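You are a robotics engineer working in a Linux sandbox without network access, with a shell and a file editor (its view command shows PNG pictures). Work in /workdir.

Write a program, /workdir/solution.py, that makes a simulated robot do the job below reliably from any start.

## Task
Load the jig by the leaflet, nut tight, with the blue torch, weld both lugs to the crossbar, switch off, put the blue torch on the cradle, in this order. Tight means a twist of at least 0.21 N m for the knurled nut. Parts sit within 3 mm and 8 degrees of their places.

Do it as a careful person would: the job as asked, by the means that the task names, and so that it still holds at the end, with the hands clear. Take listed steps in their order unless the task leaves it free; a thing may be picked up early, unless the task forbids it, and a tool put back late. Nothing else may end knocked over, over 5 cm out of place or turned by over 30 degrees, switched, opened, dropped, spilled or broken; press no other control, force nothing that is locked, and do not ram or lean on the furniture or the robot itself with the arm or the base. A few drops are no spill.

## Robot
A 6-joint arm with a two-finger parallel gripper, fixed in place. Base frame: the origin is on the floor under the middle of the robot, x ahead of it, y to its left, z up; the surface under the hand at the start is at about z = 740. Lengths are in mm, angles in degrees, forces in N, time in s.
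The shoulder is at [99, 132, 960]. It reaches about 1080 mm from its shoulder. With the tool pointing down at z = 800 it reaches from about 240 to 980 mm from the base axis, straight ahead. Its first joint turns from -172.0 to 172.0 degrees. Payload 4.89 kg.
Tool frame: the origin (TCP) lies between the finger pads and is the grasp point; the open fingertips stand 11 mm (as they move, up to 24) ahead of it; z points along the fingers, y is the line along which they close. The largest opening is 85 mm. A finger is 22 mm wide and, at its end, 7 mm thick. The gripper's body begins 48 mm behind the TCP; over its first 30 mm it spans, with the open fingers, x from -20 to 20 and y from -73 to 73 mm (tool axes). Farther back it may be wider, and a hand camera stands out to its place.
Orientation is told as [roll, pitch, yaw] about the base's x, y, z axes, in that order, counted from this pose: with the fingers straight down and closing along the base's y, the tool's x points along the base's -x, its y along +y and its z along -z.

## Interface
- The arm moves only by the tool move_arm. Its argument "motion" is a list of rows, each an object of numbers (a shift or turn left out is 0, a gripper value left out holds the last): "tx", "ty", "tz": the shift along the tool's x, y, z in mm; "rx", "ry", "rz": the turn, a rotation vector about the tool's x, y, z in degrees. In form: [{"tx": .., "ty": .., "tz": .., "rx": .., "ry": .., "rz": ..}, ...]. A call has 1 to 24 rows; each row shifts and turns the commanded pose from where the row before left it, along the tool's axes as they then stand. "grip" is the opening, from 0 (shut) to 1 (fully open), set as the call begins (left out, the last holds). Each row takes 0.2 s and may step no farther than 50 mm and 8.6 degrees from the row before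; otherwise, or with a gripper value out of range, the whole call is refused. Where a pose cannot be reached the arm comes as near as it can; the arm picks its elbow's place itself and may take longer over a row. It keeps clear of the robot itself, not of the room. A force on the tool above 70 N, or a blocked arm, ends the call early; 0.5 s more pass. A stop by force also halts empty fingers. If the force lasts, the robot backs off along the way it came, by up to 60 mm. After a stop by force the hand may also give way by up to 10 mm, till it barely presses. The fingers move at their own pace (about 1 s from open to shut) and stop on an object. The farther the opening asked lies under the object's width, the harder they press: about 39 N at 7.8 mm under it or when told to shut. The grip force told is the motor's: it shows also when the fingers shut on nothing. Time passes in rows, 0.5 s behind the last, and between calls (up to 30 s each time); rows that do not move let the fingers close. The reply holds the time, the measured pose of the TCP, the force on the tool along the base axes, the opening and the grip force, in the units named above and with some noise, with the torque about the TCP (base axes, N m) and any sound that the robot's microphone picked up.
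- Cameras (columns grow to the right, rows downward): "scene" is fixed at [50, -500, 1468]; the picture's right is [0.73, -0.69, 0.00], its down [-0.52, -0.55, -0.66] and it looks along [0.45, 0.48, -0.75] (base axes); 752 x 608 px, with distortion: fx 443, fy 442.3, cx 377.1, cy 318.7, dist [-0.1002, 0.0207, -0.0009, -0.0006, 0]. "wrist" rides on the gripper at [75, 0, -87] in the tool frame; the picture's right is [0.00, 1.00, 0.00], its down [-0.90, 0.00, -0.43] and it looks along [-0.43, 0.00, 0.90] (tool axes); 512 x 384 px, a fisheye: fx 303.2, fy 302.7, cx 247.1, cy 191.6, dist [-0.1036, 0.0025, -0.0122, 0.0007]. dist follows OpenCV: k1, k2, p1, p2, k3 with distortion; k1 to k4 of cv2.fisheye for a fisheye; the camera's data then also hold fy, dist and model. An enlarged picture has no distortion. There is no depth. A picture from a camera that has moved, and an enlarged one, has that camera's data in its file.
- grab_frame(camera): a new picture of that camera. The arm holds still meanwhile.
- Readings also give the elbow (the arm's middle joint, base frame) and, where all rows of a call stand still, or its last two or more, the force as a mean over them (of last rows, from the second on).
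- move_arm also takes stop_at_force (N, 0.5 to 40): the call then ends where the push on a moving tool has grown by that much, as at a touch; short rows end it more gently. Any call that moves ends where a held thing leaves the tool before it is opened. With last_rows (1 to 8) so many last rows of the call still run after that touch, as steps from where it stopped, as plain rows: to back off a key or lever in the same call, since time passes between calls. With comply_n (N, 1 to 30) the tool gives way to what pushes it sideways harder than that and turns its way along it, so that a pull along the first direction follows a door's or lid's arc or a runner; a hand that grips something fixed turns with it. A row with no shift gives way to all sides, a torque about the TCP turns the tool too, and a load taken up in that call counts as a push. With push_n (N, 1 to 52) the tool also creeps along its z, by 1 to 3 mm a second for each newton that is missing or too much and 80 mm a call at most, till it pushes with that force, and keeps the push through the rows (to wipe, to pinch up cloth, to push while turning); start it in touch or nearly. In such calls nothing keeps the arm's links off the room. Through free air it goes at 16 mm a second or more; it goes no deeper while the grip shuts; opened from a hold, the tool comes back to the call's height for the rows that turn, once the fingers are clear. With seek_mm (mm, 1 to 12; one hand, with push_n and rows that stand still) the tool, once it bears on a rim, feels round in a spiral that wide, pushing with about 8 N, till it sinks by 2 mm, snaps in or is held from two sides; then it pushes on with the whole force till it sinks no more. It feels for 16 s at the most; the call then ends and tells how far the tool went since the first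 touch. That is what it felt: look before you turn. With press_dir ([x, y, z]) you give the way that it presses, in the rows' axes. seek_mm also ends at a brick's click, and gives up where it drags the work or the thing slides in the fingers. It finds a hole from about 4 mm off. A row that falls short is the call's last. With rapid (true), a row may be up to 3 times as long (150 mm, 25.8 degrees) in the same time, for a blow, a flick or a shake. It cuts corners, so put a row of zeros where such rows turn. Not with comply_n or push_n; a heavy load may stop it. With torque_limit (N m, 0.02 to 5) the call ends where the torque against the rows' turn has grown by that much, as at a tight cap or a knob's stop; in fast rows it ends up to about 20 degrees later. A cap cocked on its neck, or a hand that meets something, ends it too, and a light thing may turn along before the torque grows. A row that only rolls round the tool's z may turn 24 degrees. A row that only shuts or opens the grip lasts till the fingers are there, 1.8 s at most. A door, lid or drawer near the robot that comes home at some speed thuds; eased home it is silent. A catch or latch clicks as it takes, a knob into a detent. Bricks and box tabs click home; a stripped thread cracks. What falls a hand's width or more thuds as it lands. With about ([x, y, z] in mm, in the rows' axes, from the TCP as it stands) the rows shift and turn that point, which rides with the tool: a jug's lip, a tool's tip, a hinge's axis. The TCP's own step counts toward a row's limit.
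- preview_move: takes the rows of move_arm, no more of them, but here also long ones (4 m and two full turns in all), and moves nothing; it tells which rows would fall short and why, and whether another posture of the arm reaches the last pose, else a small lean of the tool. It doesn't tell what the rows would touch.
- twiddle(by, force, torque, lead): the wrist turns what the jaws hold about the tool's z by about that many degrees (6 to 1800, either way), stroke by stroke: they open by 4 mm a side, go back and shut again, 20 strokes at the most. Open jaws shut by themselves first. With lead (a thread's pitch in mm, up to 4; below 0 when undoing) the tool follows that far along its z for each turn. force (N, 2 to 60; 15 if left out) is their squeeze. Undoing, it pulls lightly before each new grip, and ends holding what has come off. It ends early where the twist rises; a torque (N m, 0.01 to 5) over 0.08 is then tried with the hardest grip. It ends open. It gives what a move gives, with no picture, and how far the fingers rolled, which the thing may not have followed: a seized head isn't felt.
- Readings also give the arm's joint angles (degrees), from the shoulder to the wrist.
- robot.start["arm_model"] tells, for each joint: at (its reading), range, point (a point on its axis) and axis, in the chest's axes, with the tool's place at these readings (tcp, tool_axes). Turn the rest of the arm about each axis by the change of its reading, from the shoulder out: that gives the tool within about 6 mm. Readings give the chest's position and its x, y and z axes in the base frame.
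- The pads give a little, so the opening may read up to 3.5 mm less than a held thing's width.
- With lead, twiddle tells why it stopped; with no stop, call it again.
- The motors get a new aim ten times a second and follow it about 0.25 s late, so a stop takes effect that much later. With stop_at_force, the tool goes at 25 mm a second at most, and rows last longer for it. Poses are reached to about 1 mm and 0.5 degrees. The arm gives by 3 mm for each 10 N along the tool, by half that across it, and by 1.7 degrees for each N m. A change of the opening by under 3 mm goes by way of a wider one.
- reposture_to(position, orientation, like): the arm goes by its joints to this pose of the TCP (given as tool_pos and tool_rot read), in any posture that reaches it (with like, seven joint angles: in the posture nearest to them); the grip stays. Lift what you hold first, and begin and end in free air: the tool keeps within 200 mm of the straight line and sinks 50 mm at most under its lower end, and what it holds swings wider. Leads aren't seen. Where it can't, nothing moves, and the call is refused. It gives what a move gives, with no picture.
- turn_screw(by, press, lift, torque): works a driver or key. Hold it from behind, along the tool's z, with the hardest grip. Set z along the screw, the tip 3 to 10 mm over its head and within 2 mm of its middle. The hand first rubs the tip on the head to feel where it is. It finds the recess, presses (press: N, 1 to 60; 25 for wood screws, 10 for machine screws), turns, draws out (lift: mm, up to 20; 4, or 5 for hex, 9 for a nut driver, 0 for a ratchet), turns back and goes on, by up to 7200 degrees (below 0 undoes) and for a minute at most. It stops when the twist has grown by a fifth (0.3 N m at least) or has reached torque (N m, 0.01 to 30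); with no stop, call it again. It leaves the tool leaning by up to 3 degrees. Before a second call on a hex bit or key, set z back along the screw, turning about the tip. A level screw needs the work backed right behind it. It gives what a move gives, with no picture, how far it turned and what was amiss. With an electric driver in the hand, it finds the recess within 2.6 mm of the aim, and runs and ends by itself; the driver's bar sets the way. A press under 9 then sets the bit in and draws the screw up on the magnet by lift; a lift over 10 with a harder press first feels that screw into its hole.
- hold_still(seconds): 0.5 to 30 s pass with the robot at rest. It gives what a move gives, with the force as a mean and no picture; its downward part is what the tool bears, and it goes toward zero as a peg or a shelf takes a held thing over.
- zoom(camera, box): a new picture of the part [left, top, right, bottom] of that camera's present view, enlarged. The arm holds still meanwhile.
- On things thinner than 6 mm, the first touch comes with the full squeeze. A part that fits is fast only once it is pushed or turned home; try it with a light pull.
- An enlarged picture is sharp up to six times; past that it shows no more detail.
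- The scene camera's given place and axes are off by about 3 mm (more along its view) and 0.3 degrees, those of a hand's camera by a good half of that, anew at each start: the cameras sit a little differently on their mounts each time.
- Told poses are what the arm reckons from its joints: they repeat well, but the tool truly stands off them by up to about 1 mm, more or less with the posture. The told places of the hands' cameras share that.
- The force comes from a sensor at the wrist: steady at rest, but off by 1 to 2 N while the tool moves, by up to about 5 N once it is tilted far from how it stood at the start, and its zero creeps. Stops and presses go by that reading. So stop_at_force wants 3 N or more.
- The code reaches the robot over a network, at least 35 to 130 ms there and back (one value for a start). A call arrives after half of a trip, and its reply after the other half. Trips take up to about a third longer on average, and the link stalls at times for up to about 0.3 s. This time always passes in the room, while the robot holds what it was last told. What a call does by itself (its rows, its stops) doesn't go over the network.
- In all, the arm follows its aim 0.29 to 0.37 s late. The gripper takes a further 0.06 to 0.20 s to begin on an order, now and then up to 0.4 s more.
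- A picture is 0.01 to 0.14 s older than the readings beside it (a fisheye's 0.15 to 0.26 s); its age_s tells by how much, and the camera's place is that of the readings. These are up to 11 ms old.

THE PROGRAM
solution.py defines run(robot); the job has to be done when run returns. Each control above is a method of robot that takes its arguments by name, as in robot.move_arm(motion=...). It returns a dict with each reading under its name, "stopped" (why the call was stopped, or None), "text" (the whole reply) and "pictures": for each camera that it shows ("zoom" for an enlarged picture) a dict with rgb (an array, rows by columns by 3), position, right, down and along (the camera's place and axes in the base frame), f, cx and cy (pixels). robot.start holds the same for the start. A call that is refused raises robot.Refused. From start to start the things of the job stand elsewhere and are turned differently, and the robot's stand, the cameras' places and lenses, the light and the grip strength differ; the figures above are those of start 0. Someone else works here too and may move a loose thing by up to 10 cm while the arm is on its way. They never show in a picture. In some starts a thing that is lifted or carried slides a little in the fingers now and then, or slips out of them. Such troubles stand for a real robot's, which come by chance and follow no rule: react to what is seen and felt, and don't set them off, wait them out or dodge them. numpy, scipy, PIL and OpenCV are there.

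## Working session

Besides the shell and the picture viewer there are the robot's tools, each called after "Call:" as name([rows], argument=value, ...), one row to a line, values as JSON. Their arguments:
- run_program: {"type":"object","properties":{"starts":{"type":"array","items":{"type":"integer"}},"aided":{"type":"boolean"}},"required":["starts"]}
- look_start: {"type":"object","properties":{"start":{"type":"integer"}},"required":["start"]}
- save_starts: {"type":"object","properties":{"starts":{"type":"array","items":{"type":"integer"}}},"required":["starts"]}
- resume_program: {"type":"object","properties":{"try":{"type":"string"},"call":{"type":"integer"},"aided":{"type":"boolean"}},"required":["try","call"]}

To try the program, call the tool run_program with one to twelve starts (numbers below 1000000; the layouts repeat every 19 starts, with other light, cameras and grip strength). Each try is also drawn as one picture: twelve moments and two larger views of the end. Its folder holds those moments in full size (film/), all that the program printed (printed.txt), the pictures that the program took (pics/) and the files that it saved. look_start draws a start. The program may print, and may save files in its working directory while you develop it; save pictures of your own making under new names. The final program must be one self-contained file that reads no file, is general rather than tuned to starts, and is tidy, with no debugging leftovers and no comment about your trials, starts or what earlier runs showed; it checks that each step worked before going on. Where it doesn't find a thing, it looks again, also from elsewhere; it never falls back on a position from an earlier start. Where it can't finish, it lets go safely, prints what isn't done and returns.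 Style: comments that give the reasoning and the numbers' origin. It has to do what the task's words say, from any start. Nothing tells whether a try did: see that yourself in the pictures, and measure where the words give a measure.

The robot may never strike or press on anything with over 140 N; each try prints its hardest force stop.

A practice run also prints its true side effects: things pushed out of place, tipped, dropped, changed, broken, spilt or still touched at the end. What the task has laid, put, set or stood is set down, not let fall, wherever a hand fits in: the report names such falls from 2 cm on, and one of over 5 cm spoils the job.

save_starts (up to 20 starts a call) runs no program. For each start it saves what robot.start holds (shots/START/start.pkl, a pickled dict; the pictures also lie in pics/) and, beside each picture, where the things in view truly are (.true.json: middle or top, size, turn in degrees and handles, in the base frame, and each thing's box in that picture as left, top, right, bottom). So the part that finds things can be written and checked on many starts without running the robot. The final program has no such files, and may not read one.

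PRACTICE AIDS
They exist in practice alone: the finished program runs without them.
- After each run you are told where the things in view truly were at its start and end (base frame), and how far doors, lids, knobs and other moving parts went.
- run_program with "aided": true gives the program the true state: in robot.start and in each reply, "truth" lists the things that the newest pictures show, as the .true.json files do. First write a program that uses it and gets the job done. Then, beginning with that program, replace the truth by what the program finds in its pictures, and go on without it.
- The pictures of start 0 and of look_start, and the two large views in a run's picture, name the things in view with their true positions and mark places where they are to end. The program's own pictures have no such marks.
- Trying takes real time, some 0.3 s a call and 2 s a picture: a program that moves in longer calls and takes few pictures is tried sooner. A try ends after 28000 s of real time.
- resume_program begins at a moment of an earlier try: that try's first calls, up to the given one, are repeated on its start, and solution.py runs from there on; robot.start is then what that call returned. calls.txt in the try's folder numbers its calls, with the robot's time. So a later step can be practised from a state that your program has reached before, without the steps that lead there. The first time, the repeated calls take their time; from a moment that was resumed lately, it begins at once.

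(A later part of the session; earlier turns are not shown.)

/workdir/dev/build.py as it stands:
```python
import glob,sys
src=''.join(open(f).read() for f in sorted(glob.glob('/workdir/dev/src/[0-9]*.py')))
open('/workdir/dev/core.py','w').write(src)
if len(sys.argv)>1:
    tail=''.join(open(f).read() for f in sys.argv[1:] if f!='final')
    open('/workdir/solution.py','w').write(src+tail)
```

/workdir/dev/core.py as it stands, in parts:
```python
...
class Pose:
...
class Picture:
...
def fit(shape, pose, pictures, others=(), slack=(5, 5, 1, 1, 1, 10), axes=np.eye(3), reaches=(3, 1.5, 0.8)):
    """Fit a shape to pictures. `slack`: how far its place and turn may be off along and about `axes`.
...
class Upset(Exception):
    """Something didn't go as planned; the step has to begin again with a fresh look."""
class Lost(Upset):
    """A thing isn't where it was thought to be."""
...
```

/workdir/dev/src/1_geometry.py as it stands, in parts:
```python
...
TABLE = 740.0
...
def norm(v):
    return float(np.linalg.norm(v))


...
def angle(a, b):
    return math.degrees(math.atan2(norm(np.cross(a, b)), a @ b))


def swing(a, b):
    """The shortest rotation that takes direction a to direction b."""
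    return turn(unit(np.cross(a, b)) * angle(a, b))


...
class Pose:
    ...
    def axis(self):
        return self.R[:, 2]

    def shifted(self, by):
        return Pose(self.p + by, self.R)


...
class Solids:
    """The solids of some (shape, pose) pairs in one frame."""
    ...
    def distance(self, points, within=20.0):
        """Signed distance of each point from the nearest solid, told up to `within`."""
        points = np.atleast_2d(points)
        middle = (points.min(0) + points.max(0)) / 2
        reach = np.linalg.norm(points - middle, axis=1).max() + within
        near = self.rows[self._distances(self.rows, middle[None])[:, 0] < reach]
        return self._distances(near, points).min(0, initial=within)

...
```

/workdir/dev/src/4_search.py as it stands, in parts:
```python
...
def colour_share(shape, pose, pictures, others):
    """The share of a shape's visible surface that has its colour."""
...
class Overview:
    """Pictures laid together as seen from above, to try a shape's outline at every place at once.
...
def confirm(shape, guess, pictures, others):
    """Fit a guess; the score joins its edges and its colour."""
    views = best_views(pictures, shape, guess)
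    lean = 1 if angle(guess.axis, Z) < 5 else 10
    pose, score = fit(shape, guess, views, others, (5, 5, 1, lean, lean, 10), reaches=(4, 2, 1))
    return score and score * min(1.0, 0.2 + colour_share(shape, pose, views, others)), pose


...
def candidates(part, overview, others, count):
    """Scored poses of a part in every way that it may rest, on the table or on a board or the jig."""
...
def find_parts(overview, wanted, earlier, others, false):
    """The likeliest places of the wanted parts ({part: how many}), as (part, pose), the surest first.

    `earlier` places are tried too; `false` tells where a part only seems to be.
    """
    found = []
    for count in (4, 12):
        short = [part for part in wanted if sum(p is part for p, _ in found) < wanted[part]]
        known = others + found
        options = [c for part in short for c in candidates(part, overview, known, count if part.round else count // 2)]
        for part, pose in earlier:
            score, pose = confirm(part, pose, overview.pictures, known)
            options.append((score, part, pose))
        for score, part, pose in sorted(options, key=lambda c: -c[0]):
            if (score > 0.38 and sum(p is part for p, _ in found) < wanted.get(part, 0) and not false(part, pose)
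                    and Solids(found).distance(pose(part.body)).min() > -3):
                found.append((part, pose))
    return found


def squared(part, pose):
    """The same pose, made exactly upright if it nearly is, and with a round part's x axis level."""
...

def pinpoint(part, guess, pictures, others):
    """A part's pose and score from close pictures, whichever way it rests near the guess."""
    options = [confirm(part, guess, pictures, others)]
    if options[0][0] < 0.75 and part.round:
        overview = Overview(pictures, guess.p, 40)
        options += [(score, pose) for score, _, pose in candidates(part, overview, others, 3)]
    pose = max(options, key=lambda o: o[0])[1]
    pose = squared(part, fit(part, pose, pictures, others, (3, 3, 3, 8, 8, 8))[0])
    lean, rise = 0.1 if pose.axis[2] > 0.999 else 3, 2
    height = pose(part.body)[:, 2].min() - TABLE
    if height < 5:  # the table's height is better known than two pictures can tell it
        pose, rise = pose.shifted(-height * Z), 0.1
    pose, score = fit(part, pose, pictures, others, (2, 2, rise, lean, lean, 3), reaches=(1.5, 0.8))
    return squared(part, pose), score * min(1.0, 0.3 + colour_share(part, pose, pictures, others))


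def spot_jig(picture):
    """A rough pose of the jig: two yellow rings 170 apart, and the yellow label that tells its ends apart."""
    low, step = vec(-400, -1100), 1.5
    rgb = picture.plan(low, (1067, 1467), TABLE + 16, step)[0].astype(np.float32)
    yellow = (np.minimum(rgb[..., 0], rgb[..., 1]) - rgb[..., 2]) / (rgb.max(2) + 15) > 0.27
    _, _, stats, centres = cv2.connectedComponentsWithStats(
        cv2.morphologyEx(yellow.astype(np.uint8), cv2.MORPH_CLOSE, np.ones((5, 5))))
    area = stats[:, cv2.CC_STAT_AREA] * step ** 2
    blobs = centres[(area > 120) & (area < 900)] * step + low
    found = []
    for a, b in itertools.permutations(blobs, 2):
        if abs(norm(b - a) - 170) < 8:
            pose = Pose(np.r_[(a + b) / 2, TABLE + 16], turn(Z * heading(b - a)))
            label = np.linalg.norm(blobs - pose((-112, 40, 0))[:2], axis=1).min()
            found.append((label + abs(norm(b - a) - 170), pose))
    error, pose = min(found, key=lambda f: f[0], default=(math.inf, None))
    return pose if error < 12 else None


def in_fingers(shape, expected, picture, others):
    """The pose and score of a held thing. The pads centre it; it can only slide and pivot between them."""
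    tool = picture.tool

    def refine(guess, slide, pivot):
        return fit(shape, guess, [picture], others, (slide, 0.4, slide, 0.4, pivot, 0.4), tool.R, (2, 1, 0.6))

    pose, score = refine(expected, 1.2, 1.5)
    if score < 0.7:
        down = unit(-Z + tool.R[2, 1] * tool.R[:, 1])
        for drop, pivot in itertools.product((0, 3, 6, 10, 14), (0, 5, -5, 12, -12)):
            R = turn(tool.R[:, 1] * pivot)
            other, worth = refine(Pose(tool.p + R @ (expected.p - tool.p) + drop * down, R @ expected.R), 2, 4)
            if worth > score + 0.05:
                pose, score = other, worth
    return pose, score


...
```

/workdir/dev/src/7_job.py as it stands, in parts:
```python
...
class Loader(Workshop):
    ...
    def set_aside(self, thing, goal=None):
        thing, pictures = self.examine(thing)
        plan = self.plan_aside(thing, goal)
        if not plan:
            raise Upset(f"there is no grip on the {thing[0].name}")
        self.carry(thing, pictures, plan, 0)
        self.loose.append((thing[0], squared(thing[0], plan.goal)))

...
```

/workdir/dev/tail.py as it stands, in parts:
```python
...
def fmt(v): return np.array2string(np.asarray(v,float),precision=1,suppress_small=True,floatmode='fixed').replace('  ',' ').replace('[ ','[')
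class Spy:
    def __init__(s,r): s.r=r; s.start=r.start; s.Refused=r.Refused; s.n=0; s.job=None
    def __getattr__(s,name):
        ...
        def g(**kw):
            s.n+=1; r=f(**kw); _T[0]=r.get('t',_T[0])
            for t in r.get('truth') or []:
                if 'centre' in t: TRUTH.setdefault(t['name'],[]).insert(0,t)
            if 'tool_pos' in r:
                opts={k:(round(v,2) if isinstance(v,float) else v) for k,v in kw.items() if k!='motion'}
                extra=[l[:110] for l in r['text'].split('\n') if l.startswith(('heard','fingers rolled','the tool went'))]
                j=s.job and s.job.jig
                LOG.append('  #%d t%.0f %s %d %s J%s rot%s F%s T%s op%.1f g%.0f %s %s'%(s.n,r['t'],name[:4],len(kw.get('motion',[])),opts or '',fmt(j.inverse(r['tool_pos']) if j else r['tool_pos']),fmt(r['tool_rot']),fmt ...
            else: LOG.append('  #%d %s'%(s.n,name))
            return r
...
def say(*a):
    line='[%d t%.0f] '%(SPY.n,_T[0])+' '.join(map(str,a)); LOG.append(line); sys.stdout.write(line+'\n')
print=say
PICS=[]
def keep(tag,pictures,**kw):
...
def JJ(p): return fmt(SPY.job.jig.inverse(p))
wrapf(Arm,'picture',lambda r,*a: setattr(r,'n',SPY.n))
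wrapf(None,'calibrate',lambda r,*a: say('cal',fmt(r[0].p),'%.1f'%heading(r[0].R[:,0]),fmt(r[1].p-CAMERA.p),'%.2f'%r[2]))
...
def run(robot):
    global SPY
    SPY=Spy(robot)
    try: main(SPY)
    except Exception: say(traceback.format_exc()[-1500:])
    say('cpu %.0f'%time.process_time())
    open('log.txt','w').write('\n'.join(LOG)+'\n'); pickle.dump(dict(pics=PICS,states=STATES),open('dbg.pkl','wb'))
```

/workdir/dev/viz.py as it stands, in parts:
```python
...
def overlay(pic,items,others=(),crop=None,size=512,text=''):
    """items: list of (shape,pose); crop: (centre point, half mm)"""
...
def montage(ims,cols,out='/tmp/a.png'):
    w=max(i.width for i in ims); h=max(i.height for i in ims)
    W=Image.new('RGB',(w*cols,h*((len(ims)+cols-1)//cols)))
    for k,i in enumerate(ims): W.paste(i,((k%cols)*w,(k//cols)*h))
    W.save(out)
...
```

Call:
run_program(starts=[20,25,31], aided=true)

```text
start 20: the program ran to its end; ended at 906 s after 405 calls; force stops 0; side effects: none; picture: runs/010_start20/film.png
truly, at the start (base frame, mm): crossbar middle [567.0, 217.0, 760.0], turned -96.0 degrees; locating pin middle [641.0, 117.0, 793.0], turned 122.0 degrees; pivot bush middle [746.0, 299.0, 765.0], turned 41.0 degrees; copper spacer middle [477.0, -203.0, 750.0], turned -31.0 degrees; lug plate middle [531.0, -249.0, 763.0], turned -99.0 degrees; locating pin middle [448.0, 317.0, 777.0], turned 49.0 degrees; pivot bush middle [462.0, 108.0, 765.0], turned 18.0 degrees; copper spacer middle [631.0, -333.0, 750.0], turned 64.0 degrees; lug plate middle [518.0, -327.0, 763.0], turned -99.0 degrees; clamp strap middle [680.0, 345.0, 764.0], turned -90.0 degrees; knurled nut middle [796.0, 353.0, 748.0], turned 23.0 degrees; blue torch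 middle [810.0, -234.0, 807.0], turned -90.0 degrees; cradle top [810.0, -260.0, 819.0], turned -90.0 degrees; red torch button middle [810.0, -214.0, 856.0], slid to -0.0 (shut 0.0, open 4.0); blue lug board middle [535.0, -226.0, 752.0], turned -99.0 degrees
truly, at the end (base frame, mm): crossbar middle [600.0, 70.0, 782.0], turned -90.0 degrees; locating pin middle [515.0, 70.0, 779.0], turned 91.0 degrees; pivot bush middle [685.0, 71.0, 787.0], turned 25.0 degrees; copper spacer middle [555.0, 27.0, 766.0], turned -106.0 degrees; lug plate middle [555.0, 26.0, 780.0], turned -90.0 degrees; locating pin middle [685.0, 70.0, 779.0], turned 48.0 degrees; pivot bush middle [514.0, 70.0, 787.0], turned -11.0 degrees; copper spacer middle [645.0, 27.0, 766.0], turned 94.0 degrees; lug plate middle [645.0, 26.0, 780.0], turned -90.0 degrees; clamp strap middle [600.0, 107.0, 807.0], turned -90.0 degrees; knurled nut middle [600.0, 108.0, 820.0], turned 79.0 degrees; blue torch middle [810.0, -235.0, 807.0], turned -90.0 degrees; cradle top [810.0, -260.0, 819.0], turned -90.0 degrees; red torch button middle [810.0, -216.0, 856.0], slid to -0.0 (shut 0.0, open 4.0); blue lug board middle [535.0, -226.0, 752.0], turned -99.0 degrees
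truly, parts that move: red torch button slides from 0 (shut) to 4 (open) mm: -0 at the start, -0 to 4 on the way, -0 at the end
lean 10>9 op56 depth 55 [24.9 -0.0 26.3]
[170 t324] hand crossbar [0.4 -0.0 3.6] [-0.0 0.3 -0.1] 0.75
[180 t342] seat crossbar [-0.1 0.0 -0.3] [-0.3 -0.7 -0.0] 0.69
[180 t342] == try_step spacer
[184 t348] exam spacer [-123.6 -273.4  -5.8] tilt 0 0.96
[184 t348] plan spacer c0.2 lean 0>0 op44 depth 30 [0.0 0.0 17.4]
[194 t368] hand spacer [0.0 -0.0 0.6] [-0.0 -1.2 -0.0] 0.98
[204 t387] seat spacer [0.1 -0.4 -1.8] [-0.5 0.2 0.0] 0.97
[204 t387] == try_step spacer
[208 t392] exam spacer [30.8 -402.7  -5.8] tilt 0 0.98
[208 t392] plan spacer c0.1 lean 0>0 op44 depth 30 [0.0 0.0 17.4]
[218 t412] hand spacer [-0.1 0.0 0.1] [-0.0 -0.8 -0.0] 0.97
[228 t430] seat spacer [0.2 0.2 -0.6] [0.2 0.4 -0.0] 0.93
[228 t430] == try_step lug
[232 t435] exam lug [-69.0 -318.3  6.8] tilt 0 0.90
[232 t435] plan lug c1.3 lean 9>10 op60 depth 10 [-5.2 0.0 15.8]
[242 t454] hand lug [0.1 0.0 0.1] [-0.0 -1.3 0.1] 0.81
[252 t471] seat lug [-0.4 -0.3 -0.7] [-0.3 0.4 -0.1] 0.78
[252 t471] == try_step lug
[256 t477] exam lug [-82.2 -397.4  6.8] tilt 0 0.90
[256 t477] plan lug c1.3 lean 9>10 op60 depth 10 [-5.2 0.0 15.8]
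[266 t496] hand lug [0.5 -0.0 0.1] [0.0 -1.1 -0.0] 0.76
[276 t513] seat lug [-0.1 -0.4 -1.2] [-0.3 0.2 -0.3] 0.79
[276 t513] == try_step strap
[280 t518] exam strap [80.3 275.1  7.9] tilt 0 0.88
[280 t518] plan strap c0.2 lean 0>0 op40 depth 30 [0.0 0.0 17.2]
[290 t537] hand strap [0.6 0.0 -0.7] [0.0 0.3 0.0] 0.93
[300 t552] seat strap [-0.0 -0.6 -0.1] [-0.7 0.4 -0.1] 0.84
[300 t552] == try_step nut
[304 t558] exam nut [196.1 283.0 -7.2] tilt 0 0.86
[304 t558] plan nut c0.0 lean 0>0 op46 depth 12 [0.0 0.0 19.2]
[314 t578] hand nut [-0.9 0.0 0.8] [0.1 0.3 -0.0] 0.95
[324 t590] seat nut [0.2 0.1 -0.6] [0.1 0.5 0.0] 0.91
[324 t590] == try_tighten 
[336 t768] seat nut [0.0 0.1 -0.5] [-0.2 0.0 0.0] 0.83
[336 t768] == try_weld 
[336 t768] == try_switch 
[340 t774] torch [210.0 -330.8  78.7] [-0.4 -1.0 0.1]
[348 t787] torch [209.9 -331.1  78.5] [-0.2 -0.9 0.1]
[357 t806] hand torch [-0.2 0.0 -0.0] [0.2 1.0 -0.2] 0.77
[362 t820] glow 0.68
[366 t826] hand torch [-0.2 0.1 0.2] [0.1 0.3 -0.1] 0.74
[371 t840] glow 0.68
[371 t840] == rest_torch 
[374 t846] hand torch [0.0 -0.0 0.1] [0.1 -0.0 -0.0] 0.82
[379 t858] == try_switch 
[383 t863] torch [210.6 -330.6  78.5] [-0.1 -0.2 0.5]
[387 t872] == reseat_torch 
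[391 t876] torch [210.6 -330.4  78.6] [0.0 0.0 0.4]
[399 t890] hand torch [0.1 0.0 0.5] [0.0 1.7 -0.0] 0.73
[404 t902] == withdraw 
[405 t906] The job is done.
[405 t906] cpu 65

start 25: the program ran to its end; ended at 549 s after 299 calls; force stops 0; side effects: none; picture: runs/010_start25/film.png
truly, at the start (base frame, mm): crossbar middle [595.0, -218.0, 760.0], turned 46.0 degrees; locating pin middle [524.0, -370.0, 793.0], turned 13.0 degrees; pivot bush middle [859.0, -260.0, 765.0], turned -151.0 degrees; copper spacer middle [158.0, -662.0, 750.0], turned 145.0 degrees; lug plate middle [309.0, -518.0, 763.0], turned -135.0 degrees; locating pin middle [885.0, -65.0, 777.0], turned 34.0 degrees; pivot bush middle [738.0, -127.0, 777.0], turned 35.0 degrees; copper spacer middle [444.0, -541.0, 750.0], turned 74.0 degrees; lug plate middle [253.0, -575.0, 763.0], turned -135.0 degrees; clamp strap middle [757.0, -178.0, 764.0], turned -132.0 degrees; knurled nut middle [885.0, -169.0, 748.0], turned -129.0 degrees; blue torch middle [443.0, -702.0, 807.0], turned -135.0 degrees; cradle top [425.0, -721.0, 819.0], turned -135.0 degrees; blue pin board middle [722.0, -98.0, 754.0], turned -132.0 degrees
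truly, at the end (base frame, mm): crossbar middle [509.0, -339.0, 782.0], turned 45.0 degrees; locating pin middle [449.0, -279.0, 779.0], turned -32.0 degrees; copper spacer middle [510.0, -402.0, 766.0], turned -170.0 degrees; lug plate middle [310.0, -517.0, 763.0], turned -134.0 degrees; pivot bush middle [449.0, -279.0, 787.0], turned -10.0 degrees; copper spacer middle [447.0, -338.0, 766.0], turned -30.0 degrees; lug plate middle [254.0, -574.0, 763.0], turned -135.0 degrees; clamp strap middle [757.0, -178.0, 764.0], turned -132.0 degrees; knurled nut middle [885.0, -169.0, 748.0], turned -129.0 degrees; blue torch middle [443.0, -702.0, 807.0], turned -135.0 degrees; cradle top [425.0, -721.0, 819.0], turned -135.0 degrees; red torch button middle [457.0, -689.0, 856.0], slid to -0.0 (shut 0.0, open 4.0); blue lug board middle [326.0, -501.0, 752.0], turned -135.0 degrees; blue torch lead middle [300.0, -901.0, 764.0]
truly, parts that move: red torch button slides from 0 (shut) to 4 (open) mm: -0 at the start, -0 to -0 on the way, -0 at the end
.0] 0.69
[147 t293] seat crossbar [-0.2 -0.4 -0.3] [0.0 -0.4 -0.3] 0.68
[147 t293] == try_step spacer
[151 t298] exam spacer [97.6 -188.8  -6.4] tilt 0 0.95
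[151 t298] plan spacer c0.1 lean 0>0 op44 depth 30 [0.0 0.0 17.4]
[161 t319] hand spacer [0.2 -0.2 1.6] [-0.0 -1.7 -0.0] 0.96
[171 t339] seat spacer [0.3 0.3 -0.7] [0.2 0.2 -0.0] 0.95
[171 t339] == try_step spacer
[175 t345] exam spacer [-18.8 -476.9  -6.5] tilt 0 0.98
[175 t345] plan spacer c0.1 lean 0>0 op44 depth 30 [0.0 0.0 17.4]
[185 t366] hand spacer [0.0 -0.1 -0.2] [0.0 -0.9 0.0] 0.98
[195 t386] seat spacer [0.3 -0.3 -0.8] [0.1 0.0 -0.0] 0.93
[195 t386] == try_step lug
[199 t391] exam lug [-14.3 -266.8  7.5] tilt 8 0.87
[199 t391] plan lug c1.2 lean 11>19 op60 depth 10 [-1.4 0.0 14.8]
[207 t409] Once more: the lug slipped out of the fingers
[227 t437] survey 14 str[61 289  8] lug[-14 -349  3] lug[-14 -349  6] nut[145 386 -8]
[231 t452] exam lug [-13.8 -347.0  6.1] tilt 0 0.95
[235 t460] exam lug [-14.0 -347.2  6.2] tilt 0 0.87
[235 t460] Once more: there is no grip on the lug
[239 t465] exam lug [-14.0 -347.0  6.1] tilt 0 0.90
[243 t471] exam lug [-13.9 -347.3  6.5] tilt 0 0.91
[243 t471] Once more: there is no grip on the lug
[247 t476] exam lug [-13.9 -347.4  6.5] tilt 0 0.90
[251 t482] exam lug [-14.0 -347.2  6.4] tilt 0 0.91
[251 t482] Once more: there is no grip on the lug
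[255 t487] exam lug [-14.0 -347.3  6.7] tilt 0 0.91
[259 t493] exam lug [-13.9 -347.2  6.3] tilt 0 0.92
[259 t493] Once more: there is no grip on the lug
[263 t498] exam lug [-14.0 -347.3  6.2] tilt 0 0.90
[267 t504] exam lug [-13.9 -347.1  6.8] tilt 0 0.92
[267 t504] Once more: there is no grip on the lug
[271 t509] exam lug [-13.8 -347.4  6.6] tilt 0 0.91
[275 t515] exam lug [-13.9 -347.2  6.7] tilt 0 0.91
[275 t515] Once more: there is no grip on the lug
[279 t520] exam lug [-14.0 -347.2  6.5] tilt 0 0.92
[283 t527] exam lug [-13.8 -347.3  6.6] tilt 0 0.91
[283 t527] Once more: there is no grip on the lug
[287 t531] exam lug [-13.8 -347.3  6.2] tilt 0 0.91
[291 t538] exam lug [-14.0 -347.4  6.5] tilt 0 0.90
[291 t538] Once more: there is no grip on the lug
[295 t542] exam lug [-14.1 -347.4  6.6] tilt 0 0.91
[299 t549] exam lug [-14.0 -347.2  6.1] tilt 0 0.91
[299 t549] Once more: there is no grip on the lug
[299 t549] Stopped: it went wrong too often. Not done: load a lug, load a lug, load a strap, load a nut, tighten the nut, weld the lugs, switch off, put the torch on the cradle, take the hand away
[299 t549] cpu 94

start 31: the program ran to its end; ended at 832 s after 372 calls; force stops 0; side effects: none; picture: runs/010_start31/film.png
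truly, at the start (base frame, mm): crossbar middle [562.0, 269.0, 760.0], turned -95.0 degrees; locating pin middle [490.0, 470.0, 789.0], turned 30.0 degrees; pivot bush middle [736.0, 290.0, 765.0], turned -14.0 degrees; copper spacer middle [765.0, -70.0, 750.0], turned 164.0 degrees; lug plate middle [625.0, -247.0, 763.0], turned -72.0 degrees; locating pin middle [625.0, 555.0, 777.0], turned 164.0 degrees; pivot bush middle [765.0, 444.0, 765.0], turned 54.0 degrees; copper spacer middle [871.0, -185.0, 750.0], turned -5.0 degrees; lug plate middle [650.0, -323.0, 763.0], turned -72.0 degrees; clamp strap middle [682.0, 412.0, 764.0], turned -86.0 degrees; knurled nut middle [780.0, 366.0, 748.0], turned 48.0 degrees; blue torch middle [810.0, -184.0, 807.0], turned -90.0 degrees; cradle top [810.0, -210.0, 819.0], turned -90.0 degrees; blue pin board middle [600.0, 442.0, 754.0], turned -86.0 degrees
truly, at the end (base frame, mm): crossbar middle [599.0, 120.0, 782.0], turned -90.0 degrees; locating pin middle [515.0, 120.0, 779.0], turned -30.0 degrees; pivot bush middle [514.0, 120.0, 787.0], turned -45.0 degrees; copper spacer middle [555.0, 77.0, 766.0], turned 105.0 degrees; lug plate middle [555.0, 76.0, 780.0], turned -90.0 degrees; locating pin middle [685.0, 120.0, 779.0], turned 133.0 degrees; pivot bush middle [684.0, 120.0, 787.0], turned 24.0 degrees; copper spacer middle [645.0, 77.0, 766.0], turned 70.0 degrees; lug plate middle [645.0, 76.0, 780.0], turned -90.0 degrees; clamp strap middle [600.0, 159.0, 807.0], turned 90.0 degrees; knurled nut middle [600.0, 158.0, 820.0], turned -101.0 degrees; blue torch middle [809.0, -184.0, 807.0], turned -90.0 degrees; cradle top [810.0, -210.0, 819.0], turned -90.0 degrees; red torch button middle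 [809.0, -165.0, 856.0], slid to -0.0 (shut 0.0, open 4.0); blue lug board middle [618.0, -225.0, 752.0], turned -72.0 degrees
truly, parts that move: red torch button slides from 0 (shut) to 4 (open) mm: -0 at the start, -0 to 4 on the way, -0 at the end
lean 10>10 op56 depth 55 [24.9 -0.0 26.3]
[137 t251] hand crossbar [-0.0 -0.0 0.9] [-0.0 -0.2 -0.0] 0.75
[147 t269] seat crossbar [-0.9 -0.1 -0.2] [-0.2 -0.2 -0.2] 0.72
[147 t269] == try_step spacer
[151 t274] exam spacer [165.5 -189.6  -6.3] tilt 0 0.94
[151 t274] plan spacer c0.1 lean 0>0 op44 depth 30 [0.0 0.0 17.4]
[161 t293] hand spacer [-0.3 0.0 0.4] [-0.0 -0.9 -0.0] 0.98
[171 t311] seat spacer [0.3 -0.2 -0.8] [0.5 0.4 -0.0] 0.93
[171 t311] == try_step spacer
[175 t317] exam spacer [271.6 -304.5  -6.2] tilt 0 0.99
[175 t317] plan spacer c0.5 lean 0>0 op44 depth 30 [0.0 0.0 17.4]
[185 t338] hand spacer [-0.7 0.0 0.6] [-0.0 -1.1 -0.0] 0.98
[195 t357] seat spacer [0.5 0.2 -0.4] [0.5 0.3 0.0] 0.93
[195 t357] == try_step lug
[199 t362] exam lug [25.8 -366.8  7.1] tilt 0 0.88
[199 t362] plan lug c1.4 lean 9>10 op60 depth 10 [-5.2 0.0 15.8]
[209 t382] hand lug [-0.2 -0.0 0.4] [-0.0 -0.7 0.1] 0.84
[219 t398] seat lug [-0.0 -1.0 -0.6] [-0.4 0.4 0.3] 0.83
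[219 t398] == try_step lug
[223 t403] exam lug [50.8 -443.3  6.4] tilt 0 0.88
[223 t403] plan lug c1.4 lean 9>10 op60 depth 10 [-5.2 0.0 15.8]
[233 t424] hand lug [-0.3 -0.0 -0.1] [-0.0 -0.7 0.1] 0.85
[243 t439] seat lug [0.0 -0.7 -0.3] [-0.2 0.3 -0.2] 0.87
[243 t439] == try_step strap
[247 t445] exam strap [81.4 292.4  8.5] tilt 0 0.93
[247 t445] plan strap c0.2 lean 0>0 op40 depth 30 [0.0 0.0 17.2]
[258 t466] hand strap [0.3 -0.1 -0.5] [0.0 0.6 0.2] 0.97
[268 t481] seat strap [-0.4 0.9 0.3] [0.2 -0.1 0.0] 0.95
[268 t481] == try_step nut
[272 t486] exam nut [179.2 246.9 -8.2] tilt 0 0.89
[272 t486] plan nut c0.0 lean 0>0 op46 depth 12 [0.0 0.0 19.2]
[282 t506] hand nut [-1.3 0.0 0.8] [-0.0 0.5 0.0] 0.98
[291 t518] seat nut [0.3 -0.1 -0.4] [-0.0 1.0 0.0] 0.93
[291 t518] == try_tighten 
[303 t695] seat nut [-0.1 0.2 0.8] [0.0 0.2 0.0] 0.86
[303 t695] == try_weld 
[303 t695] == try_switch 
[307 t700] torch [210.0 -330.8  79.6] [0.0 -0.4 -0.0]
[315 t714] torch [210.5 -330.2  78.9] [0.1 -0.4 0.2]
[324 t732] hand torch [0.2 0.0 0.3] [0.1 -0.3 -0.0] 0.78
[329 t746] glow 0.68
[333 t752] hand torch [0.0 0.0 0.2] [0.1 0.1 0.0] 0.76
[338 t766] glow 0.64
[338 t766] == rest_torch 
[341 t771] hand torch [-0.1 -0.0 0.0] [0.0 -0.0 0.0] 0.78
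[346 t783] == try_switch 
[350 t788] torch [210.4 -330.4  78.4] [0.2 0.2 -0.1]
[354 t797] == reseat_torch 
[358 t801] torch [210.3 -330.1  78.9] [0.3 0.5 -0.2]
[366 t815] hand torch [0.0 -0.2 0.2] [-0.1 -0.6 0.1] 0.79
[371 t828] == withdraw 
[372 t832] The job is done.
[372 t832] cpu 42
```

```bash
cd /workdir; sed -n '/\[195 t386\] == try_step lug/,/\[227 t437\]/p' runs/010_start25/log.txt | cut -c1-260 | head -24; grep -E "plan|hand|exam|seat" runs/010_start20/log.txt | head -22; cat > dev/dbg.py <<'E'
import sys; sys.path.insert(0,'/workdir/dev')
from viz import *
import core,pickle,glob
SH={s.name:s for s in vars(core).values() if isinstance(s,Shape)}
def folder(run): return sorted(glob.glob('/workdir/runs/*'+run))[-1]
def things(L): return [(SH[n],Pose(p,R)) for n,p,R in L]
def dbg(run):
    f=folder(run); D=pickle.load(open(f+'/dbg.pkl','rb'))
    for e in D['pics']:
        def load(e=e):
            out=[]
            for p in e['pics']:
                fn=glob.glob(f+'/pics/%03d_zoom.png'%(p['n']+D.get('n0',0)))[0]
                q=Picture(dict(p['lens'],rgb=np.array(Image.open(fn).convert('RGB'))),p['tool'][0],p['op']); q.tool=Pose(*p['tool']); q.camera=Pose(*p['cam']); out.append(q)
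            return out
        e['load']=load
    return D
def show(run,ns,size=400,cols=4,marks=True):
    D=dbg(run); ims=[]
    for e in D['pics']:
        if e['n'] in ns:
            ims+=[overlay(p,[(SH[e['shape']],Pose(*e['pose']))] if marks else [],things(e['others']),size=size,text='%s %d'%(e['tag'],e['n'])) for p in e['load']()]
    return ims
def raw(run,ns,size=400): return [Image.open(glob.glob(folder(run)+'/pics/%03d_*.png'%n)[0]).convert('RGB').resize((size,size)) for n in ns]
if __name__=='__main__':
    montage(show(sys.argv[1],list(map(int,sys.argv[2:]))),4)
E
python3 - <<'E'
import sys; sys.path.insert(0,'/workdir/dev')
from dbg import *
montage(show('010_start25',[199],375)+raw('010_start25',[202],375)+show('010_start25',[231],375)[:1]+raw('010_start20',[357,362,371],375)+show('010_start20',[170],375),4)
E
```

```text
[195 t386] == try_step lug
  #196 t389 move 7 {'grip': 1.0} J[46.0 -295.3 145.6] rot[ 0.1  -5.1 -149.7] F[0.4 0.3 -0.2] T[-0.03, 0.1, 0.01] op85.2 g0  
  #197 zoom
  #198 t391 move 6 {'grip': 1.0} J[-80.2 -261.9 144.9] rot[-0.1  -5.2 -150.1] F[0.1 -0.5 0.0] T[0.07, 0.05, -0.01] op85.2 g0  
  #199 zoom
[199 t391] exam lug [-14.3 -266.8  7.5] tilt 8 0.87
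[199 t391] plan lug c1.2 lean 11>19 op60 depth 10 [-1.4 0.0 14.8]
  #200 t394 move 7 {'grip': 0.71} J[-14.6 -263.5 102.3] rot[ 0.7  12.0 -133.4] F[-1.0 -0.2 -1.1] T[0.07, -0.14, -0.01] op60.0 g0  
  #201 t397 move 8 {'stop_at_force': 6} J[-14.5 -263.2  46.1] rot[ 0.4  11.7 -134.0] F[-0.6 0.0 -1.0] T[0.01, -0.06, 0.0] op60.0 g0  
  #202 zoom
  #203 t398 move 1  J[-14.7 -263.5  45.2] rot[ 0.8  11.6 -134.4] F[-0.9 -0.1 -1.4] T[0.05, -0.11, -0.01] op60.0 g0  
  #204 t400 move 6 {'stop_at_force': 6} J[-14.3 -262.4  22.2] rot[ 0.8  11.6 -134.4] F[-0.7 -0.1 -0.9] T[0.05, -0.08, 0.01] op60.0 g0  
  #205 t403 move 1 {'grip': 0.0} J[-14.3 -262.5  22.3] rot[ 0.8  11.6 -134.4] F[-0.8 -0.4 -1.3] T[0.09, -0.11, 0.01] op44.1 g42  
  #206 t405 move 6 {'stop_at_force': 15.0} J[-14.4 -262.3  45.3] rot[ 0.8  11.7 -134.4] F[-0.5 0.3 -2.1] T[-0.01, -0.07, -0.01] op44.1 g42  
  #207 t409 move 7 {'stop_at_force': 15.0} J[-14.6 -262.4 113.9] rot[ 0.8  11.6 -134.4] F[-0.9 -0.1 -1.8] T[0.08, -0.13, -0.02] op0.0 g35 stopped in row 7: the held thing left the tool; the commanded pose is now the measured one ['heard: thud']
[207 t409] Once more: the lug slipped out of the fingers
  #208 t413 move 16 {'grip': 1.0} J[41.1 -345.3 314.7] rot[0.1 10.1 -45.2] F[0.3 0.4 -1.0] T[-0.02, 0.11, 0.0] op85.2 g0  
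  #209 zoom
  #210 t416 move 8 {'grip': 1.0} J[40.9 -114.8 315.0] rot[0.1 10.1 -45.3] F[0.5 0.1 -0.7] T[0.0, 0.12, 0.01] op85.2 g0  
  #211 zoom
  #212 t418 move 8 {'grip': 1.0} J[39.9 115.1 314.4] rot[-0.3  9.8 -44.9] F[0.2 0.6 -1.1] T[-0.06, 0.07, 0.01] op85.2 g0  
  #213 zoom
  #214 t421 move 8 {'grip': 1.0} J[41.8 344.7 314.8] rot[0.2  9.7 -45.3] F[-0.2 0.3 -1.1] T[-0.02, 0.03, -0.01] op85.2 g0  
  #215 zoom
[32 t67] exam pin [41.5 47.5 36.9] tilt 0 0.89
[32 t67] plan pin c0.0 lean 0>0 op28 depth 14 [0.0 0.0 29.5]
[41 t83] hand pin [-0.4 0.0 0.6] [-0.1 0.6 0.0] 0.94
[51 t100] seat pin [0.4 0.2 -0.4] [0.1 -0.1 -0.0] 0.80
[55 t105] exam pin [-151.6 247.5  18.8] tilt 0 0.80
[55 t105] plan pin c0.0 lean 0>0 op28 depth 14 [0.0 0.0 29.5]
[65 t124] hand pin [-0.7 -0.1 0.2] [0.1 0.6 -0.0] 0.95
[75 t141] seat pin [-0.1 -0.1 -0.2] [0.1 0.1 0.0] 0.83
[79 t147] exam bush [-137.6  38.2  8.3] tilt 0 0.91
[79 t147] plan bush c0.0 lean 0>0 op35 depth 55 [0.0 0.0 22.4]
[89 t165] hand bush [-0.4 -0.0 0.1] [-0.2 -0.2 -0.0] 0.96
[99 t182] seat bush [-0.5 -0.0 -0.3] [-0.0 0.1 0.0] 0.84
[103 t188] exam bush [146.4 228.8  8.3] tilt 0 0.91
[103 t188] plan bush c0.0 lean 0>0 op35 depth 55 [0.0 0.0 22.4]
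[136 t253] exam bush [110.8 66.6  9.2] tilt 90 0.73
[136 t253] plan bush c3.1 lean 52>37 op35 depth 55 [-16.1  0.0 11.9]
[146 t280] hand bush [0.0 0.1 0.8] [-0.0 0.6 0.0] 0.86
[156 t299] seat bush [-0.3 -0.2 -1.2] [0.1 0.1 0.0] 0.91
[160 t304] exam crossbar [-33.1 146.6  4.2] tilt 0 0.67
[160 t304] plan crossbar c0.6 lean 10>9 op56 depth 55 [24.9 -0.0 26.3]
[170 t324] hand crossbar [0.4 -0.0 3.6] [-0.0 0.3 -0.1] 0.75
[180 t342] seat crossbar [-0.1 0.0 -0.3] [-0.3 -0.7 -0.0] 0.69Traceback (most recent call last):
  File "<stdin>", line 3, in <module>
  File "/workdir/dev/dbg.py", line 22, in show
    ims+=[overlay(p,[(SH[e['shape']],Pose(*e['pose']))] if marks else [],things(e['others']),size=size,text='%s %d'%(e['tag'],e['n'])) for p in e['load']()]
                                                                                                                                                ~~~~~~~~~^^
  File "/workdir/dev/dbg.py", line 13, in load
    fn=glob.glob(f+'/pics/%03d_zoom.png'%(p['n']+D.get('n0',0)))[0]
       ~~~~~~~~~~~~~~~~~~~~~~~~~~~~~~~~~~~~~~~~~~~~~~~~~~~~~~~~~^^^
IndexError: list index out of range
```

View /tmp/a.png

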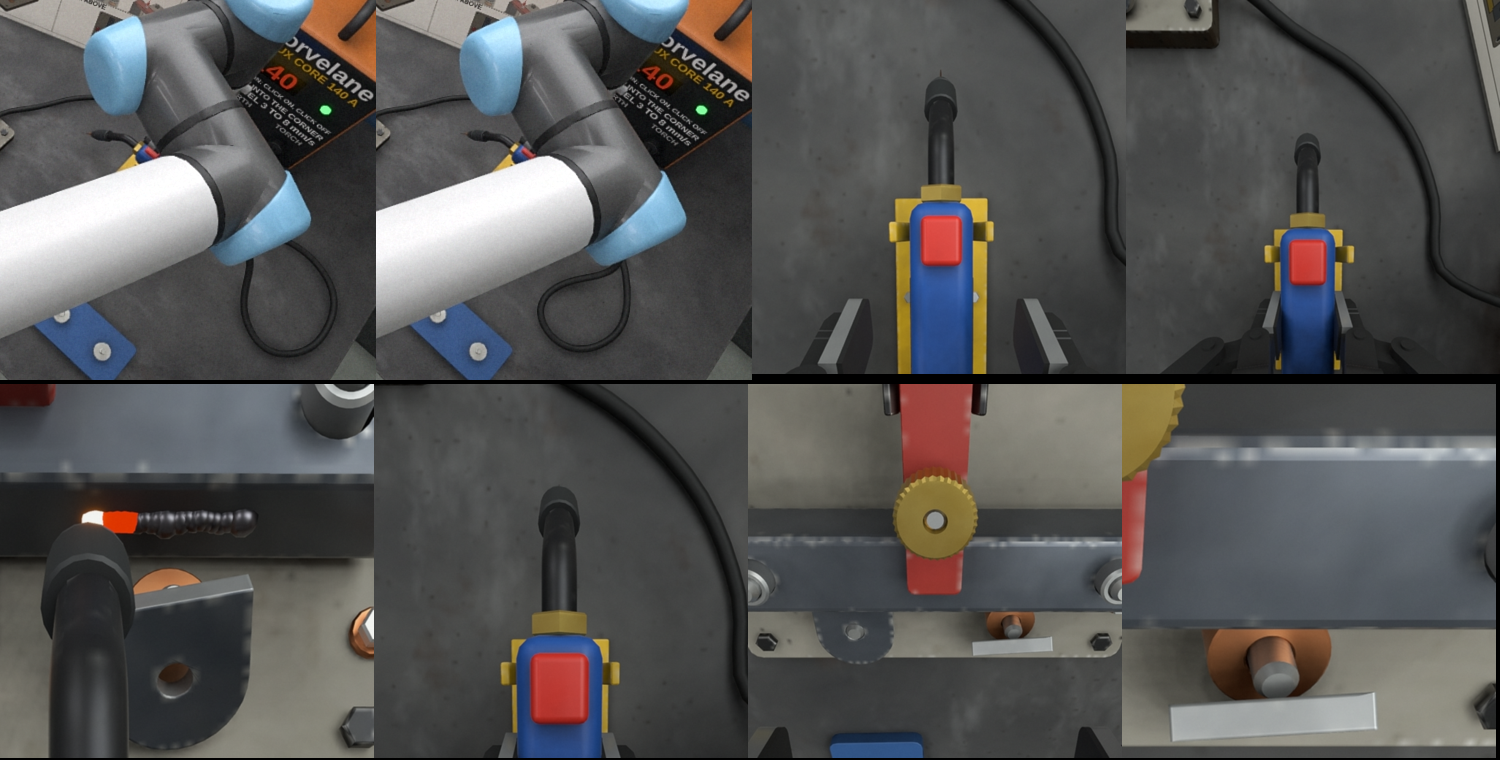

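```bash
cd /workdir; ls runs/010_start25/pics | grep png | tr '\n' ' ' | cut -c1-1500; ls runs/010_start25; du -sh runs; df -h . | tail -1; sed -n '/\[103 t188\] plan/,/\[136 t253\] exam/p' runs/010_start20/log.txt | cut -c1-230 | grep -v -E "zoom|'grip': 1.0"
```

```text
000_scene.png 000_wrist.png 003_zoom.png 005_zoom.png 008_zoom.png 010_zoom.png 013_zoom.png 015_zoom.png 018_zoom.png 020_zoom.png 023_zoom.png 025_zoom.png 027_zoom.png 030_zoom.png 032_zoom.png 035_zoom.png 038_zoom.png 040_zoom.png 042_zoom.png 052_zoom.png 062_zoom.png 065_zoom.png 067_zoom.png 070_zoom.png 073_zoom.png 082_zoom.png 092_zoom.png 094_zoom.png 096_zoom.png 099_zoom.png 102_zoom.png 111_zoom.png 120_zoom.png 122_zoom.png 125_zoom.png 127_zoom.png 130_zoom.png 138_zoom.png 148_zoom.png 150_zoom.png 152_zoom.png 154_zoom.png 158_zoom.png 166_zoom.png 175_zoom.png 177_zoom.png 179_zoom.png 181_zoom.png 185_zoom.png 192_zoom.png 201_zoom.png 203_zoom.png 206_zoom.png 208_zoom.png 211_zoom.png 219_zoom.png 228_zoom.png 230_zoom.png 232_zoom.png 234_zoom.png 237_zoom.png 245_zoom.png 247_zoom.png 249_zoom.png 251_zoom.png 253_zoom.png 256_zoom.png 258_zoom.png 260_zoom.png 262_zoom.png 264_zoom.png 267_zoom.png 269_zoom.png 271_zoom.png 273_zoom.png 275_zoom.png 277_zoom.png 279_zoom.png 281_zoom.png 284_zoom.png 286_zoom.png 288_zoom.png 290_zoom.png 292_zoom.png 294_zoom.png 296_zoom.png 298_zoom.png 300_zoom.png 302_zoom.png 305_zoom.png 307_zoom.png 309_zoom.png 311_zoom.png 313_zoom.png 315_zoom.png 317_zoom.png 319_zoom.png 321_zoom.png 323_zoom.png 326_zoom.png 328_zoom.png 330_zoom.png 332_zoom.png 334_zoom.png 336_zoom.png 338_zoom.png 340_zoom.png 
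calls.txt
dbg.pkl
film
film.png
log.txt
pics
printed.txt
solution.py
817M	runs
/dev/vda        252G  2.3G   79G   3% /
[103 t188] plan bush c0.0 lean 0>0 op35 depth 55 [0.0 0.0 22.4]
  #104 t191 move 6 {'grip': 0.41} J[146.8 228.4 100.5] rot[0.0  0.2 -30.1] F[-0.6 0.6 -0.1] T[-0.08, -0.11, -0.01] op34.9 g0  
  #105 t193 move 6 {'stop_at_force': 6} J[146.6 228.6 63.7] rot[0.0  0.3 -30.1] F[-0.7 -0.3 -0.3] T[0.05, -0.12, 0.0] op34.9 g0  
  #107 t194 move 1  J[145.7 229.0 65.0] rot[-0.1 -0.3 -29.6] F[-0.1 0.5 -0.2] T[-0.07, -0.02, 0.01] op34.9 g0  
  #108 t197 move 9 {'stop_at_force': 6} J[146.9 228.5 30.5] rot[0.0  0.3 -30.1] F[-0.4 0.0 0.7] T[0.01, -0.06, 0.01] op34.9 g0  
  #109 t198 move 1 {'grip': 0.0} J[146.8 228.5 30.5] rot[0.0  0.3 -30.1] F[-0.4 -0.6 0.5] T[0.1, -0.05, 0.01] op18.5 g24  
  #110 t201 move 9 {'stop_at_force': 15.0} J[146.0 229.2 63.0] rot[0.0  0.3 -30.1] F[-0.9 0.7 -1.5] T[-0.09, -0.13, -0.01] op18.5 g24  
  #111 t205 move 8 {'stop_at_force': 15.0} J[146.4 228.9 136.3] rot[0.0  0.3 -30.1] F[-0.7 0.0 -1.4] T[0.01, -0.11, 0.0] op18.5 g24  
  #112 t208 move 8  J[85.9 -0.2 135.9] rot[-0.1 -0.2 0.1] F[-0.7 0.2 -0.3] T[-0.02, -0.12, 0.01] op0.0 g20 stopped in row 8: the held thing left the tool; the commanded pose is now the measured one ['heard: thud']
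[112 t208] Once more: the bush slipped out of the fingers
[132 t233] survey 10 spa[-124 -274  -7] spa[30 -403  -7] lug[-82 -397  4] lug[-70 -320  3] cro[-34 147  1] str[80 275  8] nut[196 283 -8] bus[109 68  9]/87
[136 t253] exam bush [110.8 66.6  9.2] tilt 90 0.73
```

```bash
cd /workdir; python3 - <<'E'
p='dev/src/4_search.py'; s=open(p).read()
s=s.replace('''                    and Solids(found).distance(pose(part.body)).min() > -3):''','''                    and Solids(found).distance(pose(part.body)).min() > -3
                    and all(norm(pose.p - other.p) > 8 for _, other in found)):''')
i=s.index('def pinpoint('); j=s.index('def spot_jig(')
s=s[:i]+'''def pinpoint(part, guess, pictures, others):
    """A part's pose and score from close pictures, whichever way it rests near the guess."""
    def polish(pose, lean):
        pose, rise = fit(part, pose, pictures, others, (3, 3, 3, lean, lean, 8))[0], 2
        height = pose(part.body)[:, 2].min() - TABLE
        if height < 5:  # the table's height is better known than two pictures can tell it
            pose, rise = pose.shifted(-height * Z), 0.1
        pose, score = fit(part, pose, pictures, others, (2, 2, rise, lean / 3, lean / 3, 3), reaches=(1.5, 0.8))
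        return squared(part, pose), score * min(1.0, 0.3 + colour_share(part, pose, pictures, others))

    options = [confirm(part, guess, pictures, others)]
    if options[0][0] < 0.75 and part.round:
        overview = Overview(pictures, guess.p, 40)
        options += [(score, pose) for score, _, pose in candidates(part, overview, others, 3)]
    pose = squared(part, max(options, key=lambda o: o[0])[1])
    leaning = polish(pose, 8)
    if pose.axis[2] > 0.95:
        # A flat part's tilt is hard to tell, and it is seldom tilted.
        upright = polish(Pose(pose.p, swing(pose.axis, Z) @ pose.R), 0.1)
        if upright[1] > leaning[1] - 0.05:
            return upright
    return leaning


'''+s[j:]
s=s.replace("refine(expected, 1.2, 1.5)","refine(expected, 1.2, 0.6)")
open(p,'w').write(s)
p='dev/src/7_job.py'; s=open(p).read()
s=s.replace('''raise Upset(f"there is no grip on the {thing[0].name}")''','''raise Lost(f"there is no grip on the {thing[0].name}")''')
open(p,'w').write(s)
p='dev/tail.py'; s=open(p).read()
s=s.replace("s.n=0; s.job=None","s.n=0; s.job=None; s.z=0").replace("s.n+=1; r=f(**kw);","s.n+=1; s.z+=name=='zoom'; r=f(**kw);").replace("setattr(r,'n',SPY.n)","setattr(r,'n',SPY.z)").replace("'  #%d %s'%(s.n,name)","'  #%d %s z%d'%(s.n,name,s.z)")
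s=s.replace('''LOG.append(line); sys.stdout.write(line+'\\n')
print=say''','''LOG.append(line); return line
def print(*a): sys.stdout.write(say(*a)[:170]+'\\n')''').replace("except Exception: say(traceback.format_exc()[-1500:])","except Exception: sys.stdout.write(say(traceback.format_exc()[-900:]))")
open(p,'w').write(s)
p='dev/dbg.py'; s=open(p).read()
s=s.replace("fn=glob.glob(f+'/pics/%03d_zoom.png'%(p['n']+D.get('n0',0)))[0]","fn=zooms(run)[p['n']-1]").replace("glob.glob(folder(run)+'/pics/%03d_*.png'%n)[0]","zooms(run)[n-1]")
s=s.replace("def things(","def zooms(run): return sorted(glob.glob(folder(run)+'/pics/*_zoom.png'),key=lambda f:int(f.split('/')[-1].split('_')[0]))\ndef things(")
s=s.replace("D=pickle.load(open(f+'/dbg.pkl','rb'))","D=pickle.load(open(f+'/dbg.pkl','rb'))\n    if '/010_' in f:\n        ns=[int(l.split()[0][1:]) for l in open(f+'/log.txt') if l.strip().endswith('zoom')]\n        for e in D['pics']:\n            for p in e['pics']: p['n']=ns.index(p['n'])+1")
open(p,'w').write(s)
E
python3 dev/build.py dev/tail.py; python3 - <<'E'
import sys; sys.path.insert(0,'/workdir/dev')
from dbg import *
for run in ('010_start25','010_start20','010_start31'):
  for e in dbg(run)['pics']:
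    if e['tag']=='exam' and e['n']<240:
        q,sc=pinpoint(SH[e['shape']],Pose(*e['guess']),e['load'](),things(e['others'])); print(e['shape'][:3],round(angle(q.axis,Z)),round(sc,2),round(norm(q.p-e['pose'][0]),1),end=' | ')
n=len(zooms('010_start20'))
montage(show('010_start25',[199],375)+show('010_start20',[170,357],375)+raw('010_start20',[n-9,n-8,n-7],375)+raw('010_start31',[len(zooms('010_start31'))-7],375),4)
E
```

```text
pin 0 0.89 0.0 | pin 0 0.71 0.0 | bus 0 0.9 0.0 | bus 0 0.8 0.0 | cro 0 0.73 0.0 | spa 0 0.95 0.0 | spa 0 0.98 0.0 | lug 0 0.89 0.8 | lug 0 0.95 0.0 | lug 0 0.87 0.0 | lug 0 0.9 0.0 | pin 0 0.9 0.0 | pin 0 0.8 0.0 | bus 0 0.91 0.0 | bus 0 0.91 0.0 | bus 90 0.73 0.0 | cro 0 0.66 0.9 | spa 0 0.96 0.0 | spa 0 0.98 0.0 | lug 0 0.9 0.0 | pin 0 0.94 0.1 | pin 0 0.76 0.0 | bus 0 0.82 0.0 | bus 0 0.8 0.0 | cro 0 0.68 0.8 | spa 0 0.95 0.0 | spa 0 0.99 0.0 | lug 0 0.88 0.0 | lug 0 0.88 0.0 | 
```

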